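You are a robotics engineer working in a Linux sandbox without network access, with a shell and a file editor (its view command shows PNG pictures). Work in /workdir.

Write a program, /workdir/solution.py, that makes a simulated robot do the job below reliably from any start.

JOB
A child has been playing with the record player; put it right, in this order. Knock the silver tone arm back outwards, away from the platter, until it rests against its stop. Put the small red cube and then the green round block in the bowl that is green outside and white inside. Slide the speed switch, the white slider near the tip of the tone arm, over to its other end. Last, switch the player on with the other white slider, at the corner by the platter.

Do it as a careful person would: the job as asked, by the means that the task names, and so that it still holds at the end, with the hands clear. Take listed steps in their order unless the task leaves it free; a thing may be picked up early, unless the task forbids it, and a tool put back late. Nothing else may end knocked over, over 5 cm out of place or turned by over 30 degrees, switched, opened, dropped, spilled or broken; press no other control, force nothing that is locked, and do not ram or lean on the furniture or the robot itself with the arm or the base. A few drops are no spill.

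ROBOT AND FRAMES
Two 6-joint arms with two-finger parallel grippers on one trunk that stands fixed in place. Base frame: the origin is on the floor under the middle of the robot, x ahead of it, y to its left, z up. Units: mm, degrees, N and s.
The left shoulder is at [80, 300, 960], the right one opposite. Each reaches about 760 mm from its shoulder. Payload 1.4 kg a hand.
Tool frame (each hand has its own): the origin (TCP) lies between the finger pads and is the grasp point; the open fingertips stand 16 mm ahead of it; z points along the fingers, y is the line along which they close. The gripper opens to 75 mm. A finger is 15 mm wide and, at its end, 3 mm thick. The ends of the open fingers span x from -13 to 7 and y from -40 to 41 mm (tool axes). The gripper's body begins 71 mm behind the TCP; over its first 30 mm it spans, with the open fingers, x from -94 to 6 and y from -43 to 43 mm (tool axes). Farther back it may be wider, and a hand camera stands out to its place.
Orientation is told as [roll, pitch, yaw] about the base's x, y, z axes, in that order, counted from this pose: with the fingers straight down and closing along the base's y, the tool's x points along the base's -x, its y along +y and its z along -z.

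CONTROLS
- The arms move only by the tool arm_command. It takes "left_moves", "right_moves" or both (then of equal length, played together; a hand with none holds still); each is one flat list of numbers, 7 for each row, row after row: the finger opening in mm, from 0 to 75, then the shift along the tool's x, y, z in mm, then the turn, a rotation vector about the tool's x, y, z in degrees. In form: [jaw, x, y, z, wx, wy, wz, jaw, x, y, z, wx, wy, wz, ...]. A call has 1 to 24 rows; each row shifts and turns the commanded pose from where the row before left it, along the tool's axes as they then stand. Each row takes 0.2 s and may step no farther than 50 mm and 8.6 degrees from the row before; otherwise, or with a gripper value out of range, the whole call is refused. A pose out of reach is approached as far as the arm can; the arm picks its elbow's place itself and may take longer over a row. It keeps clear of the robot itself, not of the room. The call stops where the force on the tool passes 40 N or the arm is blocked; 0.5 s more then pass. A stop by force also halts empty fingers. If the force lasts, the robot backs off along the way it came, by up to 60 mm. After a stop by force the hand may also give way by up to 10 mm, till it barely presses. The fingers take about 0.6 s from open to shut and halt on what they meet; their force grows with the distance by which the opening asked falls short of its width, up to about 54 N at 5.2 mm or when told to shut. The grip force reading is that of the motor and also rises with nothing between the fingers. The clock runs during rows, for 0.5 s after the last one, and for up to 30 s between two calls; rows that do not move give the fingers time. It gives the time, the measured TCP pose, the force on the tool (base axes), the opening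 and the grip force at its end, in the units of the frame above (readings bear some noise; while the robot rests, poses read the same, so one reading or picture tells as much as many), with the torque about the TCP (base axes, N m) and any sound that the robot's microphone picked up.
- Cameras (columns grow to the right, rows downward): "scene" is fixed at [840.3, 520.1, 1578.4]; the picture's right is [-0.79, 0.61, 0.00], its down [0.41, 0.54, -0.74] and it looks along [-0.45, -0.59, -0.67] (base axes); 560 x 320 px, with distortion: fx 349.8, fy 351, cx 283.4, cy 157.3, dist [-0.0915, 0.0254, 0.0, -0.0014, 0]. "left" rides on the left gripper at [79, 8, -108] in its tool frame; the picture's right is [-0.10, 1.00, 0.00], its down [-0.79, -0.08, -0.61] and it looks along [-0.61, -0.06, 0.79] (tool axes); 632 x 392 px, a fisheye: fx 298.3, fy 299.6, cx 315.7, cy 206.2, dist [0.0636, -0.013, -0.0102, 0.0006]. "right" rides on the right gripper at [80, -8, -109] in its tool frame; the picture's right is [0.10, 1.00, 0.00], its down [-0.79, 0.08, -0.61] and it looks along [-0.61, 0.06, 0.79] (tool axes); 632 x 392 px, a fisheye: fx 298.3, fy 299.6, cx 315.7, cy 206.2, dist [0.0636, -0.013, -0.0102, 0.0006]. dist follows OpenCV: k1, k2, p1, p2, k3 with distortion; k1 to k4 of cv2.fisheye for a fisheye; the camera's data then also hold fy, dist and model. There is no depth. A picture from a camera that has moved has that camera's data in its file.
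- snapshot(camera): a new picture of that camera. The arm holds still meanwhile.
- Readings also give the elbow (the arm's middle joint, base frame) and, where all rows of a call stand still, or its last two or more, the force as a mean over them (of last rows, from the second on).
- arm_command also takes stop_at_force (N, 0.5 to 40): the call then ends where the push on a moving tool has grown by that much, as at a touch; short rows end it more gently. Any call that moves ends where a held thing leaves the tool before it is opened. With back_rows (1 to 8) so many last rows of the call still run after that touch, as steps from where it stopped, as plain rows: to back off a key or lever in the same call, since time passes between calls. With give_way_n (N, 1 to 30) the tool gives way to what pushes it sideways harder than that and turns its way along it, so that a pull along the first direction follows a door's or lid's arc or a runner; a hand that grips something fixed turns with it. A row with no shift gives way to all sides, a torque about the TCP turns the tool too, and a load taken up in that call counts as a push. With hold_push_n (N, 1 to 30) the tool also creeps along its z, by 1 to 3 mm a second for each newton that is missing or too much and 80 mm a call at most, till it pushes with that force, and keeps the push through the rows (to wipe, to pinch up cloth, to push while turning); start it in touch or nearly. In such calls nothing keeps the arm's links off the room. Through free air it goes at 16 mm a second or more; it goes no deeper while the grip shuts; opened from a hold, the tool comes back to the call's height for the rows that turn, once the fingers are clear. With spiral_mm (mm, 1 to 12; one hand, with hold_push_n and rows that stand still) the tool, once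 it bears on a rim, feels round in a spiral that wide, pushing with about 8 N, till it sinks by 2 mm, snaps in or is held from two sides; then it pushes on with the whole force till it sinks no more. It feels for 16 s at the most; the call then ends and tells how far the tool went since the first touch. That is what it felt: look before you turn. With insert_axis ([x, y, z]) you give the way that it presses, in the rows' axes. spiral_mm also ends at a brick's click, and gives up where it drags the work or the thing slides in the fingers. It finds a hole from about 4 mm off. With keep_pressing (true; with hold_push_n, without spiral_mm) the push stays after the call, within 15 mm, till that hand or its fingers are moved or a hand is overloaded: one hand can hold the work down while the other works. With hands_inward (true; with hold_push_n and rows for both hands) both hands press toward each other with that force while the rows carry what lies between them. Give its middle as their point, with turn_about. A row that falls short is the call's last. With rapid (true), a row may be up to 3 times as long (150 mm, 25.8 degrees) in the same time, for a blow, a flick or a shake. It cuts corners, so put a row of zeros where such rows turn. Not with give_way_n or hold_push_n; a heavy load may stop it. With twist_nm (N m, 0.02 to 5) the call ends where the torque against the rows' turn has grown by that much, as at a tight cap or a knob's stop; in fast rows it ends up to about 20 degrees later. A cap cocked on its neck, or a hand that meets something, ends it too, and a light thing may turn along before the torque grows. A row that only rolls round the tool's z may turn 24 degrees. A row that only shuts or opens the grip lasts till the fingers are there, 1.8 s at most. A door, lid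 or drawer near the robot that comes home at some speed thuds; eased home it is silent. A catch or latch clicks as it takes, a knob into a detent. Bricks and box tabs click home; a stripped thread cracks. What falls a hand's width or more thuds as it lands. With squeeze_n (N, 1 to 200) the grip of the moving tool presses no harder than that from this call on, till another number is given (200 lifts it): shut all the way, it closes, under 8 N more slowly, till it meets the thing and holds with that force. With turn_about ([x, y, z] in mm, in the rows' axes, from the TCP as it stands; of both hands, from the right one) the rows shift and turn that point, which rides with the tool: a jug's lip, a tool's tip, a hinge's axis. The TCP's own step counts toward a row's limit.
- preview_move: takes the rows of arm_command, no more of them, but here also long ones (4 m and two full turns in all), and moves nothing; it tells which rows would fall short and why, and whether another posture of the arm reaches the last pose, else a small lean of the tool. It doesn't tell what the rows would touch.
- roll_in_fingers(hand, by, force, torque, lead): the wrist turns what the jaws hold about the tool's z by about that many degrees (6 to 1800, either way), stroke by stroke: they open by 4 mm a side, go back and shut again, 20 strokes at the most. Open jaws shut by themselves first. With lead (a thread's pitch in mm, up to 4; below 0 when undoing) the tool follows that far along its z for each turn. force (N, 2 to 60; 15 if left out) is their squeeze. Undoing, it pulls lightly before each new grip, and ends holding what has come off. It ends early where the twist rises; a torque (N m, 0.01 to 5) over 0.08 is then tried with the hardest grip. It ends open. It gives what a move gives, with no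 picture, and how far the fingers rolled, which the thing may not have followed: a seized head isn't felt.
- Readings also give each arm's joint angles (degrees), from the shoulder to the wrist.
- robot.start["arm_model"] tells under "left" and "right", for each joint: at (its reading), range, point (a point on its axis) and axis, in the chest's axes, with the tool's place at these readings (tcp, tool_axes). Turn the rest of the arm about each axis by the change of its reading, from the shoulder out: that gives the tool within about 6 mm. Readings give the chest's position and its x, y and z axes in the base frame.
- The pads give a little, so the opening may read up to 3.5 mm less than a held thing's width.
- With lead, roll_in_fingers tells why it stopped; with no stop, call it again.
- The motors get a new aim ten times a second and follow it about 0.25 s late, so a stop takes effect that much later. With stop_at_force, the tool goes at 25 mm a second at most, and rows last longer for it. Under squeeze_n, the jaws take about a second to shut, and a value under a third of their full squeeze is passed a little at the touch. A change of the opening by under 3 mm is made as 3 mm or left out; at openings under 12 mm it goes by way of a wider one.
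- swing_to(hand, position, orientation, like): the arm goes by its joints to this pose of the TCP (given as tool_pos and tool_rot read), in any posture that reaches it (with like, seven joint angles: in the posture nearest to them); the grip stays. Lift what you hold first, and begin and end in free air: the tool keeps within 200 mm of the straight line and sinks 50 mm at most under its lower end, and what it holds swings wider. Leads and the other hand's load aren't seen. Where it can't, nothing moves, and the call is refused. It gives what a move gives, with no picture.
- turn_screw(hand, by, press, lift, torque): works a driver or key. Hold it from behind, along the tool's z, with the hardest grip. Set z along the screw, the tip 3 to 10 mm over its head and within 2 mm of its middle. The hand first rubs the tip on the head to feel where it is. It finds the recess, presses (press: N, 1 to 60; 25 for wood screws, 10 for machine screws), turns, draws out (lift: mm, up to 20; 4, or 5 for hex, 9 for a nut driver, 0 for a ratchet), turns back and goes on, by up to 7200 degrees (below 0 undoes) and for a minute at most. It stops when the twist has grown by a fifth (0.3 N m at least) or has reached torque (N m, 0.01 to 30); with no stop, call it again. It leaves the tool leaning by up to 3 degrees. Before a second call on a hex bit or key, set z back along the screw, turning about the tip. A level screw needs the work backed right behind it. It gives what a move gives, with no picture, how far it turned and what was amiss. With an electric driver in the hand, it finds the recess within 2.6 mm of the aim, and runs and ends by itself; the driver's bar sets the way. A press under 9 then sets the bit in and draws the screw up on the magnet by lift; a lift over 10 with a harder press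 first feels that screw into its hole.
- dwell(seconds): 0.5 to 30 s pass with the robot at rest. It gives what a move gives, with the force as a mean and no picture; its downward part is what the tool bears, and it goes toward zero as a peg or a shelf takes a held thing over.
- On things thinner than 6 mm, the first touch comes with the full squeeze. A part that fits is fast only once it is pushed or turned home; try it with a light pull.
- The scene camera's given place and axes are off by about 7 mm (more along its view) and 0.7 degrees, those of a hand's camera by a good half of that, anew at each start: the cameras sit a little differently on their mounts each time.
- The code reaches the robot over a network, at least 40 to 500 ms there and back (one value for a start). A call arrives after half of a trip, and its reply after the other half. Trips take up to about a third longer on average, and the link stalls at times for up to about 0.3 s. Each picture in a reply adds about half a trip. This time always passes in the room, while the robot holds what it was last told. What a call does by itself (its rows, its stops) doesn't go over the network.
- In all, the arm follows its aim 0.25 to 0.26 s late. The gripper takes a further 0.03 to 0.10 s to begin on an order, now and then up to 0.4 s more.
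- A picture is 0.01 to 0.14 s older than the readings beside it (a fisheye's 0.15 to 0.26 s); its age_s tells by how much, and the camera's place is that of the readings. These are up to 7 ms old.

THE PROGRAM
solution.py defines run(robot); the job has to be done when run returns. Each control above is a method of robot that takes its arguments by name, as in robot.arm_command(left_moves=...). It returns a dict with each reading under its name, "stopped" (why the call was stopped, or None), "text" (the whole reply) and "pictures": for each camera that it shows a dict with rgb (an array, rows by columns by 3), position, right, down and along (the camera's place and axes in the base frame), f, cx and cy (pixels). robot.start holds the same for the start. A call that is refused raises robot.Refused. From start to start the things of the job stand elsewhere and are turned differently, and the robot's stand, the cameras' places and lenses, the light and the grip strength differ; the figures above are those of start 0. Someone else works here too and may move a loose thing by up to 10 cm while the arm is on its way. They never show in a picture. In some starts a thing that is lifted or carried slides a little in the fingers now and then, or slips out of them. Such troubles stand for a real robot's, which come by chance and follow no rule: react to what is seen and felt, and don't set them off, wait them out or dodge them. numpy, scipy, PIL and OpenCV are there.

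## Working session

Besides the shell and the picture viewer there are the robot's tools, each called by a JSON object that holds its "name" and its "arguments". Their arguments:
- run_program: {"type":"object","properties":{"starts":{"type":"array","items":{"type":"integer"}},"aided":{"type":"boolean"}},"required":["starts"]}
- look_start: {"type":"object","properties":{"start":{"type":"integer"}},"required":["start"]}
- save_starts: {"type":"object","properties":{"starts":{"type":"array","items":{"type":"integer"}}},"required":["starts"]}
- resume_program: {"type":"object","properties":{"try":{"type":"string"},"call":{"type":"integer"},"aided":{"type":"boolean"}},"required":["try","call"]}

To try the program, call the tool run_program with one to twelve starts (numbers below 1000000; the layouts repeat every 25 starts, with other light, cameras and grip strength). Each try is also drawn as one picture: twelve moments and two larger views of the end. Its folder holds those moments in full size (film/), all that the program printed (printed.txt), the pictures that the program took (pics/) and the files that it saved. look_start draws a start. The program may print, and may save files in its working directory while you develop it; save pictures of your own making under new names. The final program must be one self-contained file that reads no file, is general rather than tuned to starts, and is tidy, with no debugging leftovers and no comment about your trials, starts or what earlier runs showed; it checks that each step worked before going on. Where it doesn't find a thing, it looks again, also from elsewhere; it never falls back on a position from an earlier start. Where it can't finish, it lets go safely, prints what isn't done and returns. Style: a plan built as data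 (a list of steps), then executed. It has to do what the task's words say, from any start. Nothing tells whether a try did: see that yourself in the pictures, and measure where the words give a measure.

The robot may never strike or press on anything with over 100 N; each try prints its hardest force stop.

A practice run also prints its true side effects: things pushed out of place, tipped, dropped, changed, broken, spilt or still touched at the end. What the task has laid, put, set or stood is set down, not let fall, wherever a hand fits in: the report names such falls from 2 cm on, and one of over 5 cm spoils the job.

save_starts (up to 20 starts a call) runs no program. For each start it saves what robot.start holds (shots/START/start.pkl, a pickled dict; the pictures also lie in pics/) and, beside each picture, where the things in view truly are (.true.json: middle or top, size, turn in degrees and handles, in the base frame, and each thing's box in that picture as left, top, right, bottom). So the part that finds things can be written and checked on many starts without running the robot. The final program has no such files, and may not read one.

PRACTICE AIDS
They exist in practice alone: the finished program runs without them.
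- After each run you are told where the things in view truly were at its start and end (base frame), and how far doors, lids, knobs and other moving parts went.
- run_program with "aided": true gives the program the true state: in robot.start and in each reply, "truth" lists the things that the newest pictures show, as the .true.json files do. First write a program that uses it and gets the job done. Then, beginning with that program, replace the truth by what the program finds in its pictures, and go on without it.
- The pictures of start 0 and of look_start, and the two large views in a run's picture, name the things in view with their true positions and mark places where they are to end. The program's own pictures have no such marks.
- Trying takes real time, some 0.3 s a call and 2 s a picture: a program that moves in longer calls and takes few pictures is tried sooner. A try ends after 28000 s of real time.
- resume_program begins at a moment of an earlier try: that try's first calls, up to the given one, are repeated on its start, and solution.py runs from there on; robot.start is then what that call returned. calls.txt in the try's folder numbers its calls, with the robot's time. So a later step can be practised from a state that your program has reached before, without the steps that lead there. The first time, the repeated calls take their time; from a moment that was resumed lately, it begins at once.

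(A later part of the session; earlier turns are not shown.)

{"name": "run_program", "arguments": {"starts": [77100,31226,560052,8803,240129,66055,912331,14457,380008,5134,727260,49011]}}

```text
start 77100: the program ran to its end; ended at 357 s after 120 calls; force stops 0; side effects: none; picture: runs/032_start77100/film.png
truly, at the start (base frame, mm): record player tone arm middle [728.0, -109.0, 908.0], turned to 22.0 degrees (shut 0.0, open 47.0); cube block middle [683.0, 102.0, 909.0], turned 116.0 degrees; cereal bowl middle [552.0, -293.0, 843.0], turned -48.0 degrees; round block middle [703.0, 163.0, 924.0], turned 171.0 degrees; record player speed switch middle [551.0, -68.0, 883.0], slid to 16.0 (shut 0.0, open 16.0); record player power switch middle [576.0, 217.0, 883.0], slid to 0.0 (shut 0.0, open 16.0); cassette recorder record button middle [554.0, -444.0, 867.0], slid to -0.0 (shut 0.0, open 3.0); cassette recorder rewind button middle [552.0, -474.0, 867.0], slid to -0.0 (shut 0.0, open 3.0); cassette recorder play button middle [549.0, -504.0, 867.0], slid to -0.0 (shut 0.0, open 3.0); cassette recorder stop button middle [547.0, -533.0, 867.0], slid to -0.0 (shut 0.0, open 3.0); cassette recorder eject button middle [544.0, -563.0, 867.0], slid to -0.0 (shut 0.0, open 3.0); cassette recorder middle [654.0, -513.0, 837.0], turned -95.0 degrees; sideboard tape top drawer middle [636.0, -408.0, 671.0], slid to 0.0 (shut 0.0, open 350.0); cassette recorder lid middle [668.0, -514.0, 868.0], turned to 0.4 degrees (shut 0.0, open 95.0); record player platter middle [703.0, 65.0, 887.0], turned to -0.0 degrees (shut 0.0, open 360.0); vinyl record middle [781.0, -313.0, 810.0], turned -65.0 degrees
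truly, at the end (base frame, mm): record player tone arm middle [720.0, -137.0, 908.0], turned to 0.0 degrees (shut 0.0, open 47.0); cube block middle [565.0, -299.0, 832.0], turned -4.0 degrees; cereal bowl middle [552.0, -293.0, 843.0], turned -48.0 degrees; round block middle [534.0, -294.0, 850.0], turned 125.0 degrees; record player speed switch middle [553.0, -52.0, 883.0], slid to 0.0 (shut 0.0, open 16.0); record player power switch middle [574.0, 201.0, 883.0], slid to 16.0 (shut 0.0, open 16.0); cassette recorder record button middle [554.0, -444.0, 867.0], slid to -0.0 (shut 0.0, open 3.0); cassette recorder rewind button middle [552.0, -474.0, 867.0], slid to -0.0 (shut 0.0, open 3.0); cassette recorder play button middle [549.0, -504.0, 867.0], slid to -0.0 (shut 0.0, open 3.0); cassette recorder stop button middle [547.0, -533.0, 867.0], slid to -0.0 (shut 0.0, open 3.0); cassette recorder eject button middle [544.0, -563.0, 867.0], slid to -0.0 (shut 0.0, open 3.0); cassette recorder lid middle [668.0, -514.0, 868.0], turned to 0.4 degrees (shut 0.0, open 95.0); cassette recorder middle [654.0, -513.0, 837.0], turned -95.0 degrees; record player platter middle [703.0, 65.0, 887.0], turned to 3193.7 degrees (shut 0.0, open 360.0); vinyl record middle [781.0, -313.0, 810.0], turned -65.0 degrees; record player middle [700.0, 26.0, 854.0], turned -95.0 degrees
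truly, parts that move: record player tone arm turns from 0 (shut) to 47 (open) degrees: 22 at the start, -0 to 22 on the way, 0 at the end; record player speed switch slides from 0 (shut) to 16 (open) mm: 16 at the start, -0 to 16 on the way, 0 at the end; record player power switch slides from 0 (shut) to 16 (open) mm: 0 at the start, 0 to 16 on the way, 16 at the end; cassette recorder record button slides from 0 (shut) to 3 (open) mm: -0 at the start, -0 to -0 on the way, -0 at the end; cassette recorder rewind button slides from 0 (shut) to 3 (open) mm: -0 at the start, -0 to -0 on the way, -0 at the end; cassette recorder play button slides from 0 (shut) to 3 (open) mm: -0 at the start, -0 to -0 on the way, -0 at the end; cassette recorder stop button slides from 0 (shut) to 3 (open) mm: -0 at the start, -0 to -0 on the way, -0 at the end; cassette recorder eject button slides from 0 (shut) to 3 (open) mm: -0 at the start, -0 to -0 on the way, -0 at the end
Done: knock the tone arm back to its stop.
Done: put the red cube in the bowl.
Done: put the green round block in the bowl.
Done: slide the speed switch to its other end.
Done: switch the player on.

start 31226: the program ran to its end; ended at 337 s after 128 calls; force stops 0; side effects: none; picture: runs/032_start31226/film.png
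truly, at the start (base frame, mm): record player tone arm middle [723.0, -109.0, 895.0], turned to 22.0 degrees (shut 0.0, open 47.0); cube block middle [697.0, 14.0, 897.0], turned 110.0 degrees; cereal bowl middle [560.0, -327.0, 831.0], turned 92.0 degrees; round block middle [633.0, 118.0, 912.0], turned -157.0 degrees; record player speed switch middle [546.0, -67.0, 871.0], slid to 16.0 (shut 0.0, open 16.0); record player power switch middle [572.0, 218.0, 871.0], slid to 0.0 (shut 0.0, open 16.0); cassette recorder record button middle [547.0, -443.0, 855.0], slid to -0.0 (shut 0.0, open 3.0); cassette recorder rewind button middle [544.0, -472.0, 855.0], slid to -0.0 (shut 0.0, open 3.0); cassette recorder play button middle [541.0, -502.0, 855.0], slid to -0.0 (shut 0.0, open 3.0); cassette recorder stop button middle [538.0, -532.0, 855.0], slid to -0.0 (shut 0.0, open 3.0); cassette recorder eject button middle [536.0, -562.0, 855.0], slid to -0.0 (shut 0.0, open 3.0); cassette recorder middle [646.0, -512.0, 825.0], turned -95.0 degrees; cassette recorder lid middle [660.0, -513.0, 856.0], turned to 0.4 degrees (shut 0.0, open 95.0); sideboard tape top drawer middle [628.0, -407.0, 659.0], slid to 0.0 (shut 0.0, open 350.0); record player platter middle [699.0, 66.0, 875.0], turned to -0.0 degrees (shut 0.0, open 360.0); vinyl record middle [774.0, -313.0, 798.0], turned -65.0 degrees
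truly, at the end (base frame, mm): record player tone arm middle [715.0, -137.0, 895.0], turned to 0.0 degrees (shut 0.0, open 47.0); cube block middle [575.0, -329.0, 820.0], turned -8.0 degrees; cereal bowl middle [560.0, -327.0, 831.0], turned 92.0 degrees; round block middle [541.0, -327.0, 835.0], turned 88.0 degrees; record player speed switch middle [547.0, -51.0, 871.0], slid to 0.0 (shut 0.0, open 16.0); record player power switch middle [571.0, 202.0, 871.0], slid to 16.0 (shut 0.0, open 16.0); cassette recorder record button middle [547.0, -443.0, 855.0], slid to -0.0 (shut 0.0, open 3.0); cassette recorder rewind button middle [544.0, -472.0, 855.0], slid to -0.0 (shut 0.0, open 3.0); cassette recorder play button middle [541.0, -502.0, 855.0], slid to -0.0 (shut 0.0, open 3.0); cassette recorder stop button middle [538.0, -532.0, 855.0], slid to -0.0 (shut 0.0, open 3.0); cassette recorder eject button middle [536.0, -562.0, 855.0], slid to -0.0 (shut 0.0, open 3.0); cassette recorder lid middle [660.0, -513.0, 856.0], turned to 0.4 degrees (shut 0.0, open 95.0); cassette recorder middle [646.0, -512.0, 825.0], turned -95.0 degrees; record player platter middle [699.0, 66.0, 875.0], turned to 2894.1 degrees (shut 0.0, open 360.0); vinyl record middle [774.0, -313.0, 798.0], turned -65.0 degrees; record player middle [695.0, 26.0, 842.0], turned -95.0 degrees
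truly, parts that move: record player tone arm turns from 0 (shut) to 47 (open) degrees: 22 at the start, -0 to 22 on the way, 0 at the end; record player speed switch slides from 0 (shut) to 16 (open) mm: 16 at the start, -0 to 16 on the way, 0 at the end; record player power switch slides from 0 (shut) to 16 (open) mm: 0 at the start, 0 to 16 on the way, 16 at the end; cassette recorder record button slides from 0 (shut) to 3 (open) mm: -0 at the start, -0 to -0 on the way, -0 at the end; cassette recorder rewind button slides from 0 (shut) to 3 (open) mm: -0 at the start, -0 to -0 on the way, -0 at the end; cassette recorder play button slides from 0 (shut) to 3 (open) mm: -0 at the start, -0 to -0 on the way, -0 at the end; cassette recorder stop button slides from 0 (shut) to 3 (open) mm: -0 at the start, -0 to -0 on the way, -0 at the end; cassette recorder eject button slides from 0 (shut) to 3 (open) mm: -0 at the start, -0 to -0 on the way, -0 at the end
Done: knock the tone arm back to its stop.
Done: put the red cube in the bowl.
Done: put the green round block in the bowl.
Done: slide the speed switch to its other end.
Done: switch the player on.

start 560052: the program ran to its end; ended at 284 s after 107 calls; force stops 0; side effects: none; picture: runs/032_start560052/film.png
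truly, at the start (base frame, mm): record player tone arm middle [723.0, -75.0, 900.0], turned to 22.0 degrees (shut 0.0, open 47.0); cube block middle [728.0, 11.0, 901.0], turned -44.0 degrees; cereal bowl middle [528.0, -229.0, 835.0], turned 171.0 degrees; round block middle [601.0, 127.0, 916.0], turned 83.0 degrees; record player speed switch middle [546.0, -34.0, 875.0], slid to 16.0 (shut 0.0, open 16.0); record player power switch middle [571.0, 251.0, 875.0], slid to 0.0 (shut 0.0, open 16.0); cassette recorder record button middle [548.0, -409.0, 859.0], slid to -0.0 (shut 0.0, open 3.0); cassette recorder rewind button middle [545.0, -439.0, 859.0], slid to -0.0 (shut 0.0, open 3.0); cassette recorder play button middle [543.0, -469.0, 859.0], slid to -0.0 (shut 0.0, open 3.0); cassette recorder stop button middle [540.0, -499.0, 859.0], slid to -0.0 (shut 0.0, open 3.0); cassette recorder eject button middle [538.0, -529.0, 859.0], slid to -0.0 (shut 0.0, open 3.0); cassette recorder middle [647.0, -478.0, 829.0], turned -95.0 degrees; cassette recorder lid middle [662.0, -479.0, 860.0], turned to 0.4 degrees (shut 0.0, open 95.0); sideboard tape top drawer middle [630.0, -374.0, 663.0], slid to 0.0 (shut 0.0, open 350.0); cassette middle [493.0, -640.0, 806.0], turned -90.0 degrees; record player platter middle [698.0, 100.0, 879.0], turned to -0.0 degrees (shut 0.0, open 360.0)
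truly, at the end (base frame, mm): record player tone arm middle [715.0, -103.0, 900.0], turned to 0.0 degrees (shut 0.0, open 47.0); cube block middle [537.0, -242.0, 824.0], turned -145.0 degrees; cereal bowl middle [528.0, -229.0, 835.0], turned 171.0 degrees; round block middle [513.0, -218.0, 841.0], turned -45.0 degrees; record player speed switch middle [547.0, -18.0, 875.0], slid to 0.0 (shut 0.0, open 16.0); record player power switch middle [570.0, 235.0, 875.0], slid to 16.0 (shut 0.0, open 16.0); cassette recorder record button middle [548.0, -409.0, 859.0], slid to -0.0 (shut 0.0, open 3.0); cassette recorder rewind button middle [545.0, -439.0, 859.0], slid to -0.0 (shut 0.0, open 3.0); cassette recorder play button middle [543.0, -469.0, 859.0], slid to -0.0 (shut 0.0, open 3.0); cassette recorder stop button middle [540.0, -499.0, 859.0], slid to -0.0 (shut 0.0, open 3.0); cassette recorder eject button middle [538.0, -529.0, 859.0], slid to -0.0 (shut 0.0, open 3.0); cassette recorder lid middle [662.0, -479.0, 860.0], turned to 0.4 degrees (shut 0.0, open 95.0); cassette recorder middle [647.0, -478.0, 829.0], turned -95.0 degrees; record player platter middle [698.0, 100.0, 879.0], turned to 2997.0 degrees (shut 0.0, open 360.0); record player middle [695.0, 60.0, 846.0], turned -95.0 degrees; vinyl record middle [775.0, -279.0, 802.0], turned -65.0 degrees
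truly, parts that move: record player tone arm turns from 0 (shut) to 47 (open) degrees: 22 at the start, -0 to 22 on the way, 0 at the end; record player speed switch slides from 0 (shut) to 16 (open) mm: 16 at the start, -0 to 16 on the way, 0 at the end; record player power switch slides from 0 (shut) to 16 (open) mm: 0 at the start, 0 to 16 on the way, 16 at the end; cassette recorder record button slides from 0 (shut) to 3 (open) mm: -0 at the start, -0 to -0 on the way, -0 at the end; cassette recorder rewind button slides from 0 (shut) to 3 (open) mm: -0 at the start, -0 to -0 on the way, -0 at the end; cassette recorder play button slides from 0 (shut) to 3 (open) mm: -0 at the start, -0 to -0 on the way, -0 at the end; cassette recorder stop button slides from 0 (shut) to 3 (open) mm: -0 at the start, -0 to -0 on the way, -0 at the end; cassette recorder eject button slides from 0 (shut) to 3 (open) mm: -0 at the start, -0 to -0 on the way, -0 at the end
Done: knock the tone arm back to its stop.
Done: put the red cube in the bowl.
Done: put the green round block in the bowl.
Done: slide the speed switch to its other end.
Done: switch the player on.

start 8803: the program ran to its end; ended at 327 s after 124 calls; force stops 0; side effects: none; picture: runs/032_start8803/film.png
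truly, at the start (base frame, mm): record player tone arm middle [730.0, 69.0, 897.0], turned to 22.0 degrees (shut 0.0, open 47.0); cube block middle [719.0, 172.0, 899.0], turned 103.0 degrees; cereal bowl middle [605.0, -155.0, 833.0], turned 116.0 degrees; round block middle [604.0, 302.0, 914.0], turned -146.0 degrees; record player speed switch middle [549.0, 75.0, 873.0], slid to 16.0 (shut 0.0, open 16.0); record player power switch middle [518.0, 359.0, 873.0], slid to 0.0 (shut 0.0, open 16.0); cassette recorder record button middle [624.0, -293.0, 857.0], slid to -0.0 (shut 0.0, open 3.0); cassette recorder rewind button middle [627.0, -323.0, 857.0], slid to -0.0 (shut 0.0, open 3.0); cassette recorder play button middle [630.0, -353.0, 857.0], slid to -0.0 (shut 0.0, open 3.0); cassette recorder stop button middle [634.0, -382.0, 857.0], slid to -0.0 (shut 0.0, open 3.0); cassette recorder eject button middle [637.0, -412.0, 857.0], slid to -0.0 (shut 0.0, open 3.0); record player platter middle [672.0, 235.0, 877.0], turned to -0.0 degrees (shut 0.0, open 360.0); record player middle [676.0, 196.0, 844.0], turned -84.0 degrees; cassette middle [614.0, -530.0, 804.0], turned -78.0 degrees; cassette recorder middle [735.0, -341.0, 827.0], turned -84.0 degrees; cassette recorder lid middle [749.0, -340.0, 858.0], turned to 0.4 degrees (shut 0.0, open 95.0)
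truly, at the end (base frame, mm): record player tone arm middle [728.0, 40.0, 897.0], turned to 0.0 degrees (shut 0.0, open 47.0); cube block middle [620.0, -150.0, 822.0], turned 101.0 degrees; cereal bowl middle [605.0, -155.0, 833.0], turned 116.0 degrees; round block middle [591.0, -161.0, 840.0], turned 128.0 degrees; record player speed switch middle [547.0, 91.0, 873.0], slid to 0.0 (shut 0.0, open 16.0); record player power switch middle [519.0, 344.0, 873.0], slid to 16.0 (shut 0.0, open 16.0); cassette recorder record button middle [624.0, -293.0, 857.0], slid to -0.0 (shut 0.0, open 3.0); cassette recorder rewind button middle [627.0, -323.0, 857.0], slid to -0.0 (shut 0.0, open 3.0); cassette recorder play button middle [630.0, -353.0, 857.0], slid to -0.0 (shut 0.0, open 3.0); cassette recorder stop button middle [634.0, -382.0, 857.0], slid to -0.0 (shut 0.0, open 3.0); cassette recorder eject button middle [637.0, -412.0, 857.0], slid to -0.0 (shut 0.0, open 3.0); record player platter middle [672.0, 235.0, 877.0], turned to 2942.9 degrees (shut 0.0, open 360.0); record player middle [676.0, 196.0, 844.0], turned -84.0 degrees; cassette recorder lid middle [749.0, -340.0, 858.0], turned to 0.4 degrees (shut 0.0, open 95.0); cassette recorder middle [735.0, -341.0, 827.0], turned -84.0 degrees; cassette middle [614.0, -530.0, 804.0], turned -78.0 degrees
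truly, parts that move: record player tone arm turns from 0 (shut) to 47 (open) degrees: 22 at the start, -0 to 22 on the way, 0 at the end; record player speed switch slides from 0 (shut) to 16 (open) mm: 16 at the start, -0 to 16 on the way, 0 at the end; record player power switch slides from 0 (shut) to 16 (open) mm: 0 at the start, 0 to 16 on the way, 16 at the end; cassette recorder record button slides from 0 (shut) to 3 (open) mm: -0 at the start, -0 to -0 on the way, -0 at the end; cassette recorder rewind button slides from 0 (shut) to 3 (open) mm: -0 at the start, -0 to -0 on the way, -0 at the end; cassette recorder play button slides from 0 (shut) to 3 (open) mm: -0 at the start, -0 to -0 on the way, -0 at the end; cassette recorder stop button slides from 0 (shut) to 3 (open) mm: -0 at the start, -0 to -0 on the way, -0 at the end; cassette recorder eject button slides from 0 (shut) to 3 (open) mm: -0 at the start, -0 to -0 on the way, -0 at the end
Done: knock the tone arm back to its stop.
Done: put the red cube in the bowl.
Done: put the green round block in the bowl.
Done: slide the speed switch to its other end.
Done: switch the player on.

start 240129: the program ran to its end; ended at 293 s after 108 calls; force stops 0; side effects: none; picture: runs/032_start240129/film.png
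truly, at the start (base frame, mm): record player tone arm middle [706.0, -25.0, 902.0], turned to 22.0 degrees (shut 0.0, open 47.0); cube block middle [658.0, 48.0, 904.0], turned -73.0 degrees; cereal bowl middle [552.0, -239.0, 838.0], turned -121.0 degrees; round block middle [624.0, 189.0, 919.0], turned -98.0 degrees; record player speed switch middle [525.0, -15.0, 878.0], slid to 16.0 (shut 0.0, open 16.0); record player power switch middle [500.0, 270.0, 878.0], slid to 0.0 (shut 0.0, open 16.0); cassette recorder record button middle [592.0, -384.0, 862.0], slid to -0.0 (shut 0.0, open 3.0); cassette recorder rewind button middle [595.0, -414.0, 862.0], slid to -0.0 (shut 0.0, open 3.0); cassette recorder play button middle [597.0, -444.0, 862.0], slid to -0.0 (shut 0.0, open 3.0); cassette recorder stop button middle [600.0, -474.0, 862.0], slid to -0.0 (shut 0.0, open 3.0); cassette recorder eject button middle [603.0, -504.0, 862.0], slid to -0.0 (shut 0.0, open 3.0); record player platter middle [651.0, 143.0, 881.0], turned to -0.0 degrees (shut 0.0, open 360.0); record player middle [655.0, 103.0, 849.0], turned -85.0 degrees; cassette recorder middle [702.0, -435.0, 831.0], turned -85.0 degrees; cassette recorder lid middle [716.0, -434.0, 862.0], turned to 0.4 degrees (shut 0.0, open 95.0); sideboard tape top drawer middle [666.0, -335.0, 665.0], slid to 0.0 (shut 0.0, open 350.0)
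truly, at the end (base frame, mm): record player tone arm middle [703.0, -54.0, 902.0], turned to 0.0 degrees (shut 0.0, open 47.0); cube block middle [567.0, -238.0, 827.0], turned -170.0 degrees; cereal bowl middle [554.0, -240.0, 838.0], turned -119.0 degrees; round block middle [535.0, -244.0, 842.0], turned 167.0 degrees; record player speed switch middle [523.0, 1.0, 878.0], slid to 0.0 (shut 0.0, open 16.0); record player power switch middle [501.0, 254.0, 878.0], slid to 16.0 (shut 0.0, open 16.0); cassette recorder record button middle [592.0, -384.0, 862.0], slid to -0.0 (shut 0.0, open 3.0); cassette recorder rewind button middle [595.0, -414.0, 862.0], slid to -0.0 (shut 0.0, open 3.0); cassette recorder play button middle [597.0, -444.0, 862.0], slid to -0.0 (shut 0.0, open 3.0); cassette recorder stop button middle [600.0, -474.0, 862.0], slid to -0.0 (shut 0.0, open 3.0); record player platter middle [651.0, 143.0, 881.0], turned to 2899.6 degrees (shut 0.0, open 360.0); cassette recorder eject button middle [603.0, -504.0, 862.0], slid to -0.0 (shut 0.0, open 3.0); cassette recorder lid middle [716.0, -434.0, 862.0], turned to 0.4 degrees (shut 0.0, open 95.0); record player middle [655.0, 103.0, 849.0], turned -85.0 degrees; cassette recorder middle [702.0, -435.0, 831.0], turned -85.0 degrees; cassette middle [578.0, -622.0, 808.0], turned -80.0 degrees
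truly, parts that move: record player tone arm turns from 0 (shut) to 47 (open) degrees: 22 at the start, -0 to 22 on the way, 0 at the end; record player speed switch slides from 0 (shut) to 16 (open) mm: 16 at the start, -0 to 16 on the way, 0 at the end; record player power switch slides from 0 (shut) to 16 (open) mm: 0 at the start, 0 to 16 on the way, 16 at the end; cassette recorder record button slides from 0 (shut) to 3 (open) mm: -0 at the start, -0 to -0 on the way, -0 at the end; cassette recorder rewind button slides from 0 (shut) to 3 (open) mm: -0 at the start, -0 to -0 on the way, -0 at the end; cassette recorder play button slides from 0 (shut) to 3 (open) mm: -0 at the start, -0 to -0 on the way, -0 at the end; cassette recorder stop button slides from 0 (shut) to 3 (open) mm: -0 at the start, -0 to -0 on the way, -0 at the end; cassette recorder eject button slides from 0 (shut) to 3 (open) mm: -0 at the start, -0 to -0 on the way, -0 at the end
Done: knock the tone arm back to its stop.
Done: put the red cube in the bowl.
Done: put the green round block in the bowl.
Done: slide the speed switch to its other end.
Done: switch the player on.

start 66055: the program ran to its end; ended at 193 s after 74 calls; force stops 0; side effects: none; picture: runs/032_start66055/film.png
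truly, at the start (base frame, mm): record player tone arm middle [635.0, 440.0, 902.0], turned to 22.0 degrees (shut 0.0, open 47.0); cube block middle [523.0, 568.0, 904.0], turned 107.0 degrees; cereal bowl middle [643.0, 199.0, 838.0], turned -159.0 degrees; round block middle [431.0, 609.0, 919.0], turned -130.0 degrees; record player speed switch middle [482.0, 342.0, 877.0], slid to 16.0 (shut 0.0, open 16.0); record player power switch middle [296.0, 560.0, 877.0], slid to 0.0 (shut 0.0, open 16.0); record player platter middle [493.0, 544.0, 881.0], turned to -0.0 degrees (shut 0.0, open 360.0); record player middle [519.0, 514.0, 849.0], turned -49.0 degrees; paper shredder switch middle [209.0, 729.0, 530.0], slid to 0.0 (shut 0.0, open 16.0)
truly, at the end (base frame, mm): record player tone arm middle [650.0, 415.0, 902.0], turned to 0.0 degrees (shut 0.0, open 47.0); cube block middle [659.0, 196.0, 827.0], turned 82.0 degrees; cereal bowl middle [644.0, 198.0, 838.0], turned -157.0 degrees; round block middle [629.0, 199.0, 845.0], turned -174.0 degrees; record player speed switch middle [471.0, 355.0, 877.0], slid to 0.0 (shut 0.0, open 16.0); record player power switch middle [306.0, 547.0, 877.0], slid to 16.0 (shut 0.0, open 16.0); record player platter middle [493.0, 544.0, 881.0], turned to 2710.8 degrees (shut 0.0, open 360.0); record player middle [519.0, 514.0, 849.0], turned -49.0 degrees
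truly, parts that move: record player tone arm turns from 0 (shut) to 47 (open) degrees: 22 at the start, -0 to 22 on the way, 0 at the end; record player speed switch slides from 0 (shut) to 16 (open) mm: 16 at the start, -0 to 16 on the way, 0 at the end; record player power switch slides from 0 (shut) to 16 (open) mm: 0 at the start, 0 to 16 on the way, 16 at the end; record player platter turns from 0 (shut) to 360 (open) degrees: -0 at the start, -2.1 to 2710.8 on the way, 2710.8 at the end; paper shredder switch slides from 0 (shut) to 16 (open) mm: 0 at the start, 0 to 0 on the way, 0 at the end; record player cue lever slides from 0 (shut) to 16 (open) mm: 0 at the start, 0 to 0 on the way, 0 at the end; cassette recorder record button slides from 0 (shut) to 3 (open) mm: -0 at the start, -0 to -0 on the way, -0 at the end; cassette recorder rewind button slides from 0 (shut) to 3 (open) mm: -0 at the start, -0 to -0 on the way, -0 at the end
Done: knock the tone arm back to its stop.
Done: put the red cube in the bowl.
Done: put the green round block in the bowl.
Done: slide the speed switch to its other end.
Done: switch the player on.

start 912331: the program ran to its end; ended at 329 s after 122 calls; force stops 0; side effects: none; picture: runs/032_start912331/film.png
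truly, at the start (base frame, mm): record player tone arm middle [721.0, -123.0, 905.0], turned to 22.0 degrees (shut 0.0, open 47.0); cube block middle [692.0, 4.0, 907.0], turned -38.0 degrees; cereal bowl middle [564.0, -315.0, 841.0], turned 78.0 degrees; round block middle [767.0, 60.0, 922.0], turned 105.0 degrees; record player speed switch middle [541.0, -99.0, 881.0], slid to 16.0 (shut 0.0, open 16.0); record player power switch middle [537.0, 187.0, 881.0], slid to 0.0 (shut 0.0, open 16.0); cassette recorder record button middle [581.0, -473.0, 865.0], slid to -0.0 (shut 0.0, open 3.0); cassette recorder rewind button middle [582.0, -503.0, 865.0], slid to -0.0 (shut 0.0, open 3.0); cassette recorder play button middle [582.0, -533.0, 865.0], slid to -0.0 (shut 0.0, open 3.0); cassette recorder stop button middle [583.0, -563.0, 865.0], slid to -0.0 (shut 0.0, open 3.0); cassette recorder eject button middle [583.0, -593.0, 865.0], slid to -0.0 (shut 0.0, open 3.0); sideboard tape top drawer middle [659.0, -429.0, 668.0], slid to 0.0 (shut 0.0, open 350.0); cassette recorder middle [687.0, -531.0, 835.0], turned -89.0 degrees; record player platter middle [679.0, 49.0, 885.0], turned to -0.0 degrees (shut 0.0, open 360.0); cassette recorder lid middle [701.0, -531.0, 866.0], turned to 0.4 degrees (shut 0.0, open 95.0); paper shredder switch middle [580.0, 372.0, 534.0], slid to 0.0 (shut 0.0, open 16.0)
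truly, at the end (base frame, mm): record player tone arm middle [716.0, -151.0, 905.0], turned to 0.0 degrees (shut 0.0, open 47.0); cube block middle [579.0, -316.0, 830.0], turned 173.0 degrees; cereal bowl middle [564.0, -315.0, 841.0], turned 78.0 degrees; round block middle [547.0, -314.0, 847.0], turned -53.0 degrees; record player speed switch middle [541.0, -83.0, 881.0], slid to 0.0 (shut 0.0, open 16.0); record player power switch middle [537.0, 171.0, 881.0], slid to 16.0 (shut 0.0, open 16.0); cassette recorder record button middle [581.0, -473.0, 865.0], slid to -0.0 (shut 0.0, open 3.0); cassette recorder rewind button middle [582.0, -503.0, 865.0], slid to -0.0 (shut 0.0, open 3.0); cassette recorder play button middle [582.0, -533.0, 865.0], slid to -0.0 (shut 0.0, open 3.0); cassette recorder stop button middle [583.0, -563.0, 865.0], slid to -0.0 (shut 0.0, open 3.0); cassette recorder eject button middle [583.0, -593.0, 865.0], slid to -0.0 (shut 0.0, open 3.0); record player platter middle [679.0, 49.0, 885.0], turned to 3038.2 degrees (shut 0.0, open 360.0); cassette recorder lid middle [701.0, -531.0, 866.0], turned to 0.4 degrees (shut 0.0, open 95.0); cassette recorder middle [687.0, -531.0, 835.0], turned -89.0 degrees; record player middle [680.0, 9.0, 852.0], turned -89.0 degrees; vinyl record middle [794.0, -320.0, 808.0], turned -59.0 degrees
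truly, parts that move: record player tone arm turns from 0 (shut) to 47 (open) degrees: 22 at the start, -0 to 22 on the way, 0 at the end; record player speed switch slides from 0 (shut) to 16 (open) mm: 16 at the start, -0 to 16 on the way, 0 at the end; record player power switch slides from 0 (shut) to 16 (open) mm: 0 at the start, 0 to 16 on the way, 16 at the end; cassette recorder record button slides from 0 (shut) to 3 (open) mm: -0 at the start, -0 to -0 on the way, -0 at the end; cassette recorder rewind button slides from 0 (shut) to 3 (open) mm: -0 at the start, -0 to -0 on the way, -0 at the end; cassette recorder play button slides from 0 (shut) to 3 (open) mm: -0 at the start, -0 to -0 on the way, -0 at the end; cassette recorder stop button slides from 0 (shut) to 3 (open) mm: -0 at the start, -0 to -0 on the way, -0 at the end; cassette recorder eject button slides from 0 (shut) to 3 (open) mm: -0 at the start, -0 to -0 on the way, -0 at the end
Done: knock the tone arm back to its stop.
Done: put the red cube in the bowl.
Done: put the green round block in the bowl.
Done: slide the speed switch to its other end.
Done: switch the player on.

start 14457: the program ran to its end; ended at 347 s after 125 calls; force stops 0; side effects: none; picture: runs/032_start14457/film.png
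truly, at the start (base frame, mm): record player tone arm middle [751.0, 15.0, 899.0], turned to 22.0 degrees (shut 0.0, open 47.0); cube block middle [767.0, 207.0, 901.0], turned -60.0 degrees; cereal bowl middle [607.0, -191.0, 835.0], turned 119.0 degrees; round block middle [681.0, 280.0, 916.0], turned 9.0 degrees; record player speed switch middle [569.0, 29.0, 875.0], slid to 16.0 (shut 0.0, open 16.0); cassette recorder record button middle [629.0, -342.0, 859.0], slid to -0.0 (shut 0.0, open 3.0); cassette recorder rewind button middle [631.0, -372.0, 859.0], slid to -0.0 (shut 0.0, open 3.0); cassette recorder play button middle [633.0, -402.0, 859.0], slid to -0.0 (shut 0.0, open 3.0); cassette recorder stop button middle [635.0, -432.0, 859.0], slid to -0.0 (shut 0.0, open 3.0); cassette recorder eject button middle [637.0, -462.0, 859.0], slid to -0.0 (shut 0.0, open 3.0); record player platter middle [699.0, 184.0, 879.0], turned to -0.0 degrees (shut 0.0, open 360.0); record player middle [702.0, 144.0, 846.0], turned -86.0 degrees; cassette recorder middle [738.0, -395.0, 828.0], turned -86.0 degrees; cassette middle [610.0, -579.0, 805.0], turned -81.0 degrees; cassette recorder lid middle [752.0, -394.0, 859.0], turned to 0.4 degrees (shut 0.0, open 95.0); sideboard tape top drawer middle [705.0, -294.0, 662.0], slid to 0.0 (shut 0.0, open 350.0)
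truly, at the end (base frame, mm): record player tone arm middle [747.0, -14.0, 899.0], turned to 0.0 degrees (shut 0.0, open 47.0); cube block middle [623.0, -188.0, 824.0], turned 11.0 degrees; cereal bowl middle [607.0, -191.0, 835.0], turned 119.0 degrees; round block middle [589.0, -195.0, 839.0], turned 48.0 degrees; record player speed switch middle [568.0, 45.0, 875.0], slid to 0.0 (shut 0.0, open 16.0); record player power switch middle [552.0, 298.0, 875.0], slid to 16.0 (shut 0.0, open 16.0); cassette recorder record button middle [629.0, -342.0, 859.0], slid to -0.0 (shut 0.0, open 3.0); cassette recorder rewind button middle [631.0, -372.0, 859.0], slid to -0.0 (shut 0.0, open 3.0); cassette recorder play button middle [633.0, -402.0, 859.0], slid to -0.0 (shut 0.0, open 3.0); cassette recorder stop button middle [635.0, -432.0, 859.0], slid to -0.0 (shut 0.0, open 3.0); cassette recorder eject button middle [637.0, -462.0, 859.0], slid to -0.0 (shut 0.0, open 3.0); record player platter middle [699.0, 184.0, 879.0], turned to 2934.3 degrees (shut 0.0, open 360.0); record player middle [702.0, 144.0, 846.0], turned -86.0 degrees; cassette recorder lid middle [752.0, -394.0, 859.0], turned to 0.4 degrees (shut 0.0, open 95.0); cassette recorder middle [738.0, -395.0, 828.0], turned -86.0 degrees; cassette middle [610.0, -579.0, 805.0], turned -81.0 degrees
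truly, parts that move: record player tone arm turns from 0 (shut) to 47 (open) degrees: 22 at the start, -0 to 22 on the way, 0 at the end; record player speed switch slides from 0 (shut) to 16 (open) mm: 16 at the start, -0 to 16 on the way, 0 at the end; cassette recorder record button slides from 0 (shut) to 3 (open) mm: -0 at the start, -0 to -0 on the way, -0 at the end; cassette recorder rewind button slides from 0 (shut) to 3 (open) mm: -0 at the start, -0 to -0 on the way, -0 at the end; cassette recorder play button slides from 0 (shut) to 3 (open) mm: -0 at the start, -0 to -0 on the way, -0 at the end; cassette recorder stop button slides from 0 (shut) to 3 (open) mm: -0 at the start, -0 to -0 on the way, -0 at the end; cassette recorder eject button slides from 0 (shut) to 3 (open) mm: -0 at the start, -0 to -0 on the way, -0 at the end; record player platter turns from 0 (shut) to 360 (open) degrees: -0 at the start, -69.9 to 2934.3 on the way, 2934.3 at the end
Done: knock the tone arm back to its stop.
Done: put the red cube in the bowl.
Done: put the green round block in the bowl.
Done: slide the speed switch to its other end.
Done: switch the player on.

start 380008: the program ran to its end; ended at 383 s after 127 calls; force stops 0; side effects: none; picture: runs/032_start380008/film.png
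truly, at the start (base frame, mm): record player tone arm middle [739.0, -12.0, 891.0], turned to 22.0 degrees (shut 0.0, open 47.0); cube block middle [712.0, 103.0, 893.0], turned -82.0 degrees; cereal bowl middle [570.0, -214.0, 827.0], turned -136.0 degrees; round block middle [609.0, 117.0, 908.0], turned 9.0 degrees; record player speed switch middle [558.0, 10.0, 867.0], slid to 16.0 (shut 0.0, open 16.0); record player power switch middle [551.0, 296.0, 867.0], slid to 0.0 (shut 0.0, open 16.0); cassette recorder record button middle [603.0, -363.0, 851.0], slid to -0.0 (shut 0.0, open 3.0); cassette recorder rewind button middle [604.0, -393.0, 851.0], slid to -0.0 (shut 0.0, open 3.0); cassette recorder play button middle [604.0, -423.0, 851.0], slid to -0.0 (shut 0.0, open 3.0); cassette recorder stop button middle [605.0, -453.0, 851.0], slid to -0.0 (shut 0.0, open 3.0); cassette recorder eject button middle [606.0, -483.0, 851.0], slid to -0.0 (shut 0.0, open 3.0); record player platter middle [694.0, 159.0, 870.0], turned to -0.0 degrees (shut 0.0, open 360.0); cassette recorder middle [709.0, -421.0, 820.0], turned -89.0 degrees; cassette recorder lid middle [724.0, -420.0, 851.0], turned to 0.4 degrees (shut 0.0, open 95.0); record player middle [695.0, 119.0, 838.0], turned -89.0 degrees; cassette middle [574.0, -599.0, 797.0], turned -83.0 degrees
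truly, at the end (base frame, mm): record player tone arm middle [734.0, -40.0, 891.0], turned to 0.0 degrees (shut 0.0, open 47.0); cube block middle [582.0, -209.0, 816.0], turned -85.0 degrees; cereal bowl middle [570.0, -214.0, 827.0], turned -136.0 degrees; round block middle [553.0, -218.0, 831.0], turned -46.0 degrees; record player speed switch middle [558.0, 26.0, 867.0], slid to 0.0 (shut 0.0, open 16.0); record player power switch middle [551.0, 280.0, 867.0], slid to 16.0 (shut 0.0, open 16.0); cassette recorder record button middle [603.0, -363.0, 851.0], slid to -0.0 (shut 0.0, open 3.0); cassette recorder rewind button middle [604.0, -393.0, 851.0], slid to -0.0 (shut 0.0, open 3.0); cassette recorder play button middle [604.0, -423.0, 851.0], slid to -0.0 (shut 0.0, open 3.0); cassette recorder stop button middle [605.0, -453.0, 851.0], slid to -0.0 (shut 0.0, open 3.0); cassette recorder eject button middle [606.0, -483.0, 851.0], slid to -0.0 (shut 0.0, open 3.0); record player platter middle [694.0, 159.0, 870.0], turned to 3262.9 degrees (shut 0.0, open 360.0); cassette recorder lid middle [724.0, -420.0, 851.0], turned to 0.4 degrees (shut 0.0, open 95.0); cassette recorder middle [709.0, -421.0, 820.0], turned -89.0 degrees; record player middle [695.0, 119.0, 838.0], turned -89.0 degrees; cassette middle [574.0, -599.0, 797.0], turned -83.0 degrees
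truly, parts that move: record player tone arm turns from 0 (shut) to 47 (open) degrees: 22 at the start, -0 to 22 on the way, 0 at the end; record player speed switch slides from 0 (shut) to 16 (open) mm: 16 at the start, -0 to 16 on the way, 0 at the end; record player power switch slides from 0 (shut) to 16 (open) mm: 0 at the start, 0 to 16 on the way, 16 at the end; cassette recorder record button slides from 0 (shut) to 3 (open) mm: -0 at the start, -0 to -0 on the way, -0 at the end; cassette recorder rewind button slides from 0 (shut) to 3 (open) mm: -0 at the start, -0 to -0 on the way, -0 at the end; cassette recorder play button slides from 0 (shut) to 3 (open) mm: -0 at the start, -0 to -0 on the way, -0 at the end; cassette recorder stop button slides from 0 (shut) to 3 (open) mm: -0 at the start, -0 to -0 on the way, -0 at the end; cassette recorder eject button slides from 0 (shut) to 3 (open) mm: -0 at the start, -0 to -0 on the way, -0 at the end
Done: knock the tone arm back to its stop.
Done: put the red cube in the bowl.
Done: put the green round block in the bowl.
Done: slide the speed switch to its other end.
Done: switch the player on.

start 5134: the program ran to its end; ended at 369 s after 143 calls; force stops 0; side effects: none; picture: runs/032_start5134/film.png
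truly, at the start (base frame, mm): record player tone arm middle [789.0, -74.0, 894.0], turned to 22.0 degrees (shut 0.0, open 47.0); cube block middle [795.0, 104.0, 895.0], turned 172.0 degrees; cereal bowl middle [607.0, -271.0, 829.0], turned -16.0 degrees; round block middle [788.0, 193.0, 910.0], turned -125.0 degrees; record player speed switch middle [609.0, -47.0, 869.0], slid to 16.0 (shut 0.0, open 16.0); record player power switch middle [611.0, 239.0, 869.0], slid to 0.0 (shut 0.0, open 16.0); cassette recorder record button middle [642.0, -421.0, 853.0], slid to -0.0 (shut 0.0, open 3.0); cassette recorder rewind button middle [642.0, -451.0, 853.0], slid to -0.0 (shut 0.0, open 3.0); cassette recorder play button middle [642.0, -481.0, 853.0], slid to -0.0 (shut 0.0, open 3.0); cassette recorder stop button middle [642.0, -511.0, 853.0], slid to -0.0 (shut 0.0, open 3.0); cassette recorder eject button middle [642.0, -541.0, 853.0], slid to -0.0 (shut 0.0, open 3.0); cassette recorder middle [747.0, -482.0, 823.0], turned -90.0 degrees; sideboard tape top drawer middle [721.0, -379.0, 657.0], slid to 0.0 (shut 0.0, open 350.0); record player platter middle [750.0, 98.0, 873.0], turned to -0.0 degrees (shut 0.0, open 360.0); cassette recorder lid middle [761.0, -482.0, 854.0], turned to 0.4 degrees (shut 0.0, open 95.0); cassette middle [606.0, -656.0, 800.0], turned -85.0 degrees
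truly, at the end (base frame, mm): record player tone arm middle [784.0, -102.0, 894.0], turned to 0.0 degrees (shut 0.0, open 47.0); cube block middle [624.0, -271.0, 818.0], turned -89.0 degrees; cereal bowl middle [607.0, -271.0, 829.0], turned -16.0 degrees; round block middle [590.0, -273.0, 835.0], turned 10.0 degrees; record player speed switch middle [609.0, -31.0, 869.0], slid to 0.0 (shut 0.0, open 16.0); record player power switch middle [611.0, 223.0, 869.0], slid to 16.0 (shut 0.0, open 16.0); cassette recorder record button middle [642.0, -421.0, 853.0], slid to -0.0 (shut 0.0, open 3.0); cassette recorder rewind button middle [642.0, -451.0, 853.0], slid to -0.0 (shut 0.0, open 3.0); cassette recorder play button middle [642.0, -481.0, 853.0], slid to -0.0 (shut 0.0, open 3.0); cassette recorder stop button middle [642.0, -511.0, 853.0], slid to -0.0 (shut 0.0, open 3.0); cassette recorder eject button middle [642.0, -541.0, 853.0], slid to -0.0 (shut 0.0, open 3.0); record player platter middle [750.0, 98.0, 873.0], turned to 2597.5 degrees (shut 0.0, open 360.0); cassette recorder lid middle [761.0, -482.0, 854.0], turned to 0.4 degrees (shut 0.0, open 95.0); cassette recorder middle [747.0, -482.0, 823.0], turned -90.0 degrees
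truly, parts that move: record player tone arm turns from 0 (shut) to 47 (open) degrees: 22 at the start, -0 to 22 on the way, 0 at the end; record player speed switch slides from 0 (shut) to 16 (open) mm: 16 at the start, -0 to 16 on the way, 0 at the end; record player power switch slides from 0 (shut) to 16 (open) mm: 0 at the start, 0 to 16 on the way, 16 at the end; cassette recorder record button slides from 0 (shut) to 3 (open) mm: -0 at the start, -0 to -0 on the way, -0 at the end; cassette recorder rewind button slides from 0 (shut) to 3 (open) mm: -0 at the start, -0 to -0 on the way, -0 at the end; cassette recorder play button slides from 0 (shut) to 3 (open) mm: -0 at the start, -0 to -0 on the way, -0 at the end; cassette recorder stop button slides from 0 (shut) to 3 (open) mm: -0 at the start, -0 to -0 on the way, -0 at the end; cassette recorder eject button slides from 0 (shut) to 3 (open) mm: -0 at the start, -0 to -0 on the way, -0 at the end
Done: knock the tone arm back to its stop.
Done: put the red cube in the bowl.
Done: put the green round block in the bowl.
Done: slide the speed switch to its other end.
Done: switch the player on.

start 727260: the program ran to its end; ended at 339 s after 110 calls; force stops 0; side effects: none; picture: runs/032_start727260/film.png
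truly, at the start (base frame, mm): record player tone arm middle [701.0, -98.0, 904.0], turned to 22.0 degrees (shut 0.0, open 47.0); cube block middle [670.0, 114.0, 906.0], turned 100.0 degrees; cereal bowl middle [502.0, -264.0, 840.0], turned -88.0 degrees; round block middle [593.0, 45.0, 921.0], turned 15.0 degrees; record player speed switch middle [522.0, -67.0, 880.0], slid to 16.0 (shut 0.0, open 16.0); record player power switch middle [532.0, 219.0, 880.0], slid to 0.0 (shut 0.0, open 16.0); cassette recorder record button middle [545.0, -442.0, 864.0], slid to -0.0 (shut 0.0, open 3.0); cassette recorder rewind button middle [544.0, -472.0, 864.0], slid to -0.0 (shut 0.0, open 3.0); cassette recorder play button middle [543.0, -502.0, 864.0], slid to -0.0 (shut 0.0, open 3.0); cassette recorder stop button middle [542.0, -532.0, 864.0], slid to -0.0 (shut 0.0, open 3.0); cassette recorder eject button middle [541.0, -562.0, 864.0], slid to -0.0 (shut 0.0, open 3.0); cassette recorder middle [648.0, -505.0, 833.0], turned -92.0 degrees; sideboard tape top drawer middle [625.0, -401.0, 667.0], slid to 0.0 (shut 0.0, open 350.0); cassette recorder lid middle [663.0, -506.0, 864.0], turned to 0.4 degrees (shut 0.0, open 95.0); record player platter middle [667.0, 75.0, 883.0], turned to -0.0 degrees (shut 0.0, open 360.0); vinyl record middle [765.0, -299.0, 807.0], turned -62.0 degrees
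truly, at the end (base frame, mm): record player tone arm middle [695.0, -127.0, 904.0], turned to 0.0 degrees (shut 0.0, open 47.0); cube block middle [519.0, -266.0, 829.0], turned 86.0 degrees; cereal bowl middle [502.0, -264.0, 840.0], turned -88.0 degrees; round block middle [488.0, -266.0, 844.0], turned 41.0 degrees; record player speed switch middle [523.0, -51.0, 880.0], slid to 0.0 (shut 0.0, open 16.0); record player power switch middle [531.0, 203.0, 880.0], slid to 16.0 (shut 0.0, open 16.0); cassette recorder record button middle [545.0, -442.0, 864.0], slid to -0.0 (shut 0.0, open 3.0); cassette recorder rewind button middle [544.0, -472.0, 864.0], slid to -0.0 (shut 0.0, open 3.0); cassette recorder play button middle [543.0, -502.0, 864.0], slid to -0.0 (shut 0.0, open 3.0); cassette recorder stop button middle [542.0, -532.0, 864.0], slid to -0.0 (shut 0.0, open 3.0); cassette recorder eject button middle [541.0, -562.0, 864.0], slid to -0.0 (shut 0.0, open 3.0); cassette recorder lid middle [663.0, -506.0, 864.0], turned to 0.4 degrees (shut 0.0, open 95.0); cassette recorder middle [648.0, -505.0, 833.0], turned -92.0 degrees; record player platter middle [667.0, 75.0, 883.0], turned to 3149.2 degrees (shut 0.0, open 360.0); vinyl record middle [765.0, -299.0, 807.0], turned -62.0 degrees; record player middle [666.0, 35.0, 851.0], turned -92.0 degrees
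truly, parts that move: record player tone arm turns from 0 (shut) to 47 (open) degrees: 22 at the start, -0 to 22 on the way, 0 at the end; record player speed switch slides from 0 (shut) to 16 (open) mm: 16 at the start, -0 to 16 on the way, 0 at the end; record player power switch slides from 0 (shut) to 16 (open) mm: 0 at the start, 0 to 16 on the way, 16 at the end; cassette recorder record button slides from 0 (shut) to 3 (open) mm: -0 at the start, -0 to -0 on the way, -0 at the end; cassette recorder rewind button slides from 0 (shut) to 3 (open) mm: -0 at the start, -0 to -0 on the way, -0 at the end; cassette recorder play button slides from 0 (shut) to 3 (open) mm: -0 at the start, -0 to -0 on the way, -0 at the end; cassette recorder stop button slides from 0 (shut) to 3 (open) mm: -0 at the start, -0 to -0 on the way, -0 at the end; cassette recorder eject button slides from 0 (shut) to 3 (open) mm: -0 at the start, -0 to -0 on the way, -0 at the end
Done: knock the tone arm back to its stop.
Done: put the red cube in the bowl.
Done: put the green round block in the bowl.
Done: slide the speed switch to its other end.
Done: switch the player on.

start 49011: the program ran to its end; ended at 336 s after 125 calls; force stops 0; side effects: none; picture: runs/032_start49011/film.png
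truly, at the start (base frame, mm): record player tone arm middle [719.0, -102.0, 908.0], turned to 22.0 degrees (shut 0.0, open 47.0); cube block middle [772.0, 20.0, 910.0], turned -1.0 degrees; cereal bowl middle [550.0, -269.0, 844.0], turned 6.0 degrees; round block middle [700.0, -6.0, 925.0], turned -56.0 degrees; record player speed switch middle [542.0, -59.0, 884.0], slid to 16.0 (shut 0.0, open 16.0); record player power switch middle [570.0, 225.0, 884.0], slid to 0.0 (shut 0.0, open 16.0); cassette recorder record button middle [541.0, -435.0, 868.0], slid to -0.0 (shut 0.0, open 3.0); cassette recorder rewind button middle [538.0, -465.0, 868.0], slid to -0.0 (shut 0.0, open 3.0); cassette recorder play button middle [535.0, -495.0, 868.0], slid to -0.0 (shut 0.0, open 3.0); cassette recorder stop button middle [532.0, -524.0, 868.0], slid to -0.0 (shut 0.0, open 3.0); cassette recorder eject button middle [529.0, -554.0, 868.0], slid to -0.0 (shut 0.0, open 3.0); cassette recorder middle [639.0, -505.0, 837.0], turned -96.0 degrees; sideboard tape top drawer middle [623.0, -400.0, 671.0], slid to 0.0 (shut 0.0, open 350.0); cassette recorder lid middle [653.0, -506.0, 868.0], turned to 0.4 degrees (shut 0.0, open 95.0); record player platter middle [696.0, 72.0, 888.0], turned to -0.0 degrees (shut 0.0, open 360.0); vinyl record middle [769.0, -306.0, 811.0], turned -66.0 degrees
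truly, at the end (base frame, mm): record player tone arm middle [711.0, -130.0, 908.0], turned to 0.0 degrees (shut 0.0, open 47.0); cube block middle [570.0, -268.0, 836.0], turned -178.0 degrees; cereal bowl middle [553.0, -269.0, 844.0], turned 6.0 degrees; round block middle [535.0, -271.0, 849.0], turned 129.0 degrees; record player speed switch middle [544.0, -43.0, 884.0], slid to 0.0 (shut 0.0, open 16.0); record player power switch middle [568.0, 210.0, 884.0], slid to 16.0 (shut 0.0, open 16.0); cassette recorder record button middle [541.0, -435.0, 868.0], slid to -0.0 (shut 0.0, open 3.0); cassette recorder rewind button middle [538.0, -465.0, 868.0], slid to -0.0 (shut 0.0, open 3.0); cassette recorder play button middle [535.0, -495.0, 868.0], slid to -0.0 (shut 0.0, open 3.0); cassette recorder stop button middle [532.0, -524.0, 868.0], slid to -0.0 (shut 0.0, open 3.0); cassette recorder eject button middle [529.0, -554.0, 868.0], slid to -0.0 (shut 0.0, open 3.0); cassette recorder lid middle [653.0, -506.0, 868.0], turned to 0.4 degrees (shut 0.0, open 95.0); cassette recorder middle [639.0, -505.0, 837.0], turned -96.0 degrees; record player platter middle [696.0, 72.0, 888.0], turned to 2915.1 degrees (shut 0.0, open 360.0); vinyl record middle [769.0, -306.0, 811.0], turned -66.0 degrees; record player middle [692.0, 33.0, 855.0], turned -96.0 degrees
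truly, parts that move: record player tone arm turns from 0 (shut) to 47 (open) degrees: 22 at the start, -0 to 22 on the way, 0 at the end; record player speed switch slides from 0 (shut) to 16 (open) mm: 16 at the start, -0 to 16 on the way, 0 at the end; record player power switch slides from 0 (shut) to 16 (open) mm: 0 at the start, 0 to 16 on the way, 16 at the end; cassette recorder record button slides from 0 (shut) to 3 (open) mm: -0 at the start, -0 to -0 on the way, -0 at the end; cassette recorder rewind button slides from 0 (shut) to 3 (open) mm: -0 at the start, -0 to -0 on the way, -0 at the end; cassette recorder play button slides from 0 (shut) to 3 (open) mm: -0 at the start, -0 to -0 on the way, -0 at the end; cassette recorder stop button slides from 0 (shut) to 3 (open) mm: -0 at the start, -0 to -0 on the way, -0 at the end; cassette recorder eject button slides from 0 (shut) to 3 (open) mm: -0 at the start, -0 to -0 on the way, -0 at the end
Done: knock the tone arm back to its stop.
Done: put the red cube in the bowl.
Done: put the green round block in the bowl.
Done: slide the speed switch to its other end.
Done: switch the player on.
```

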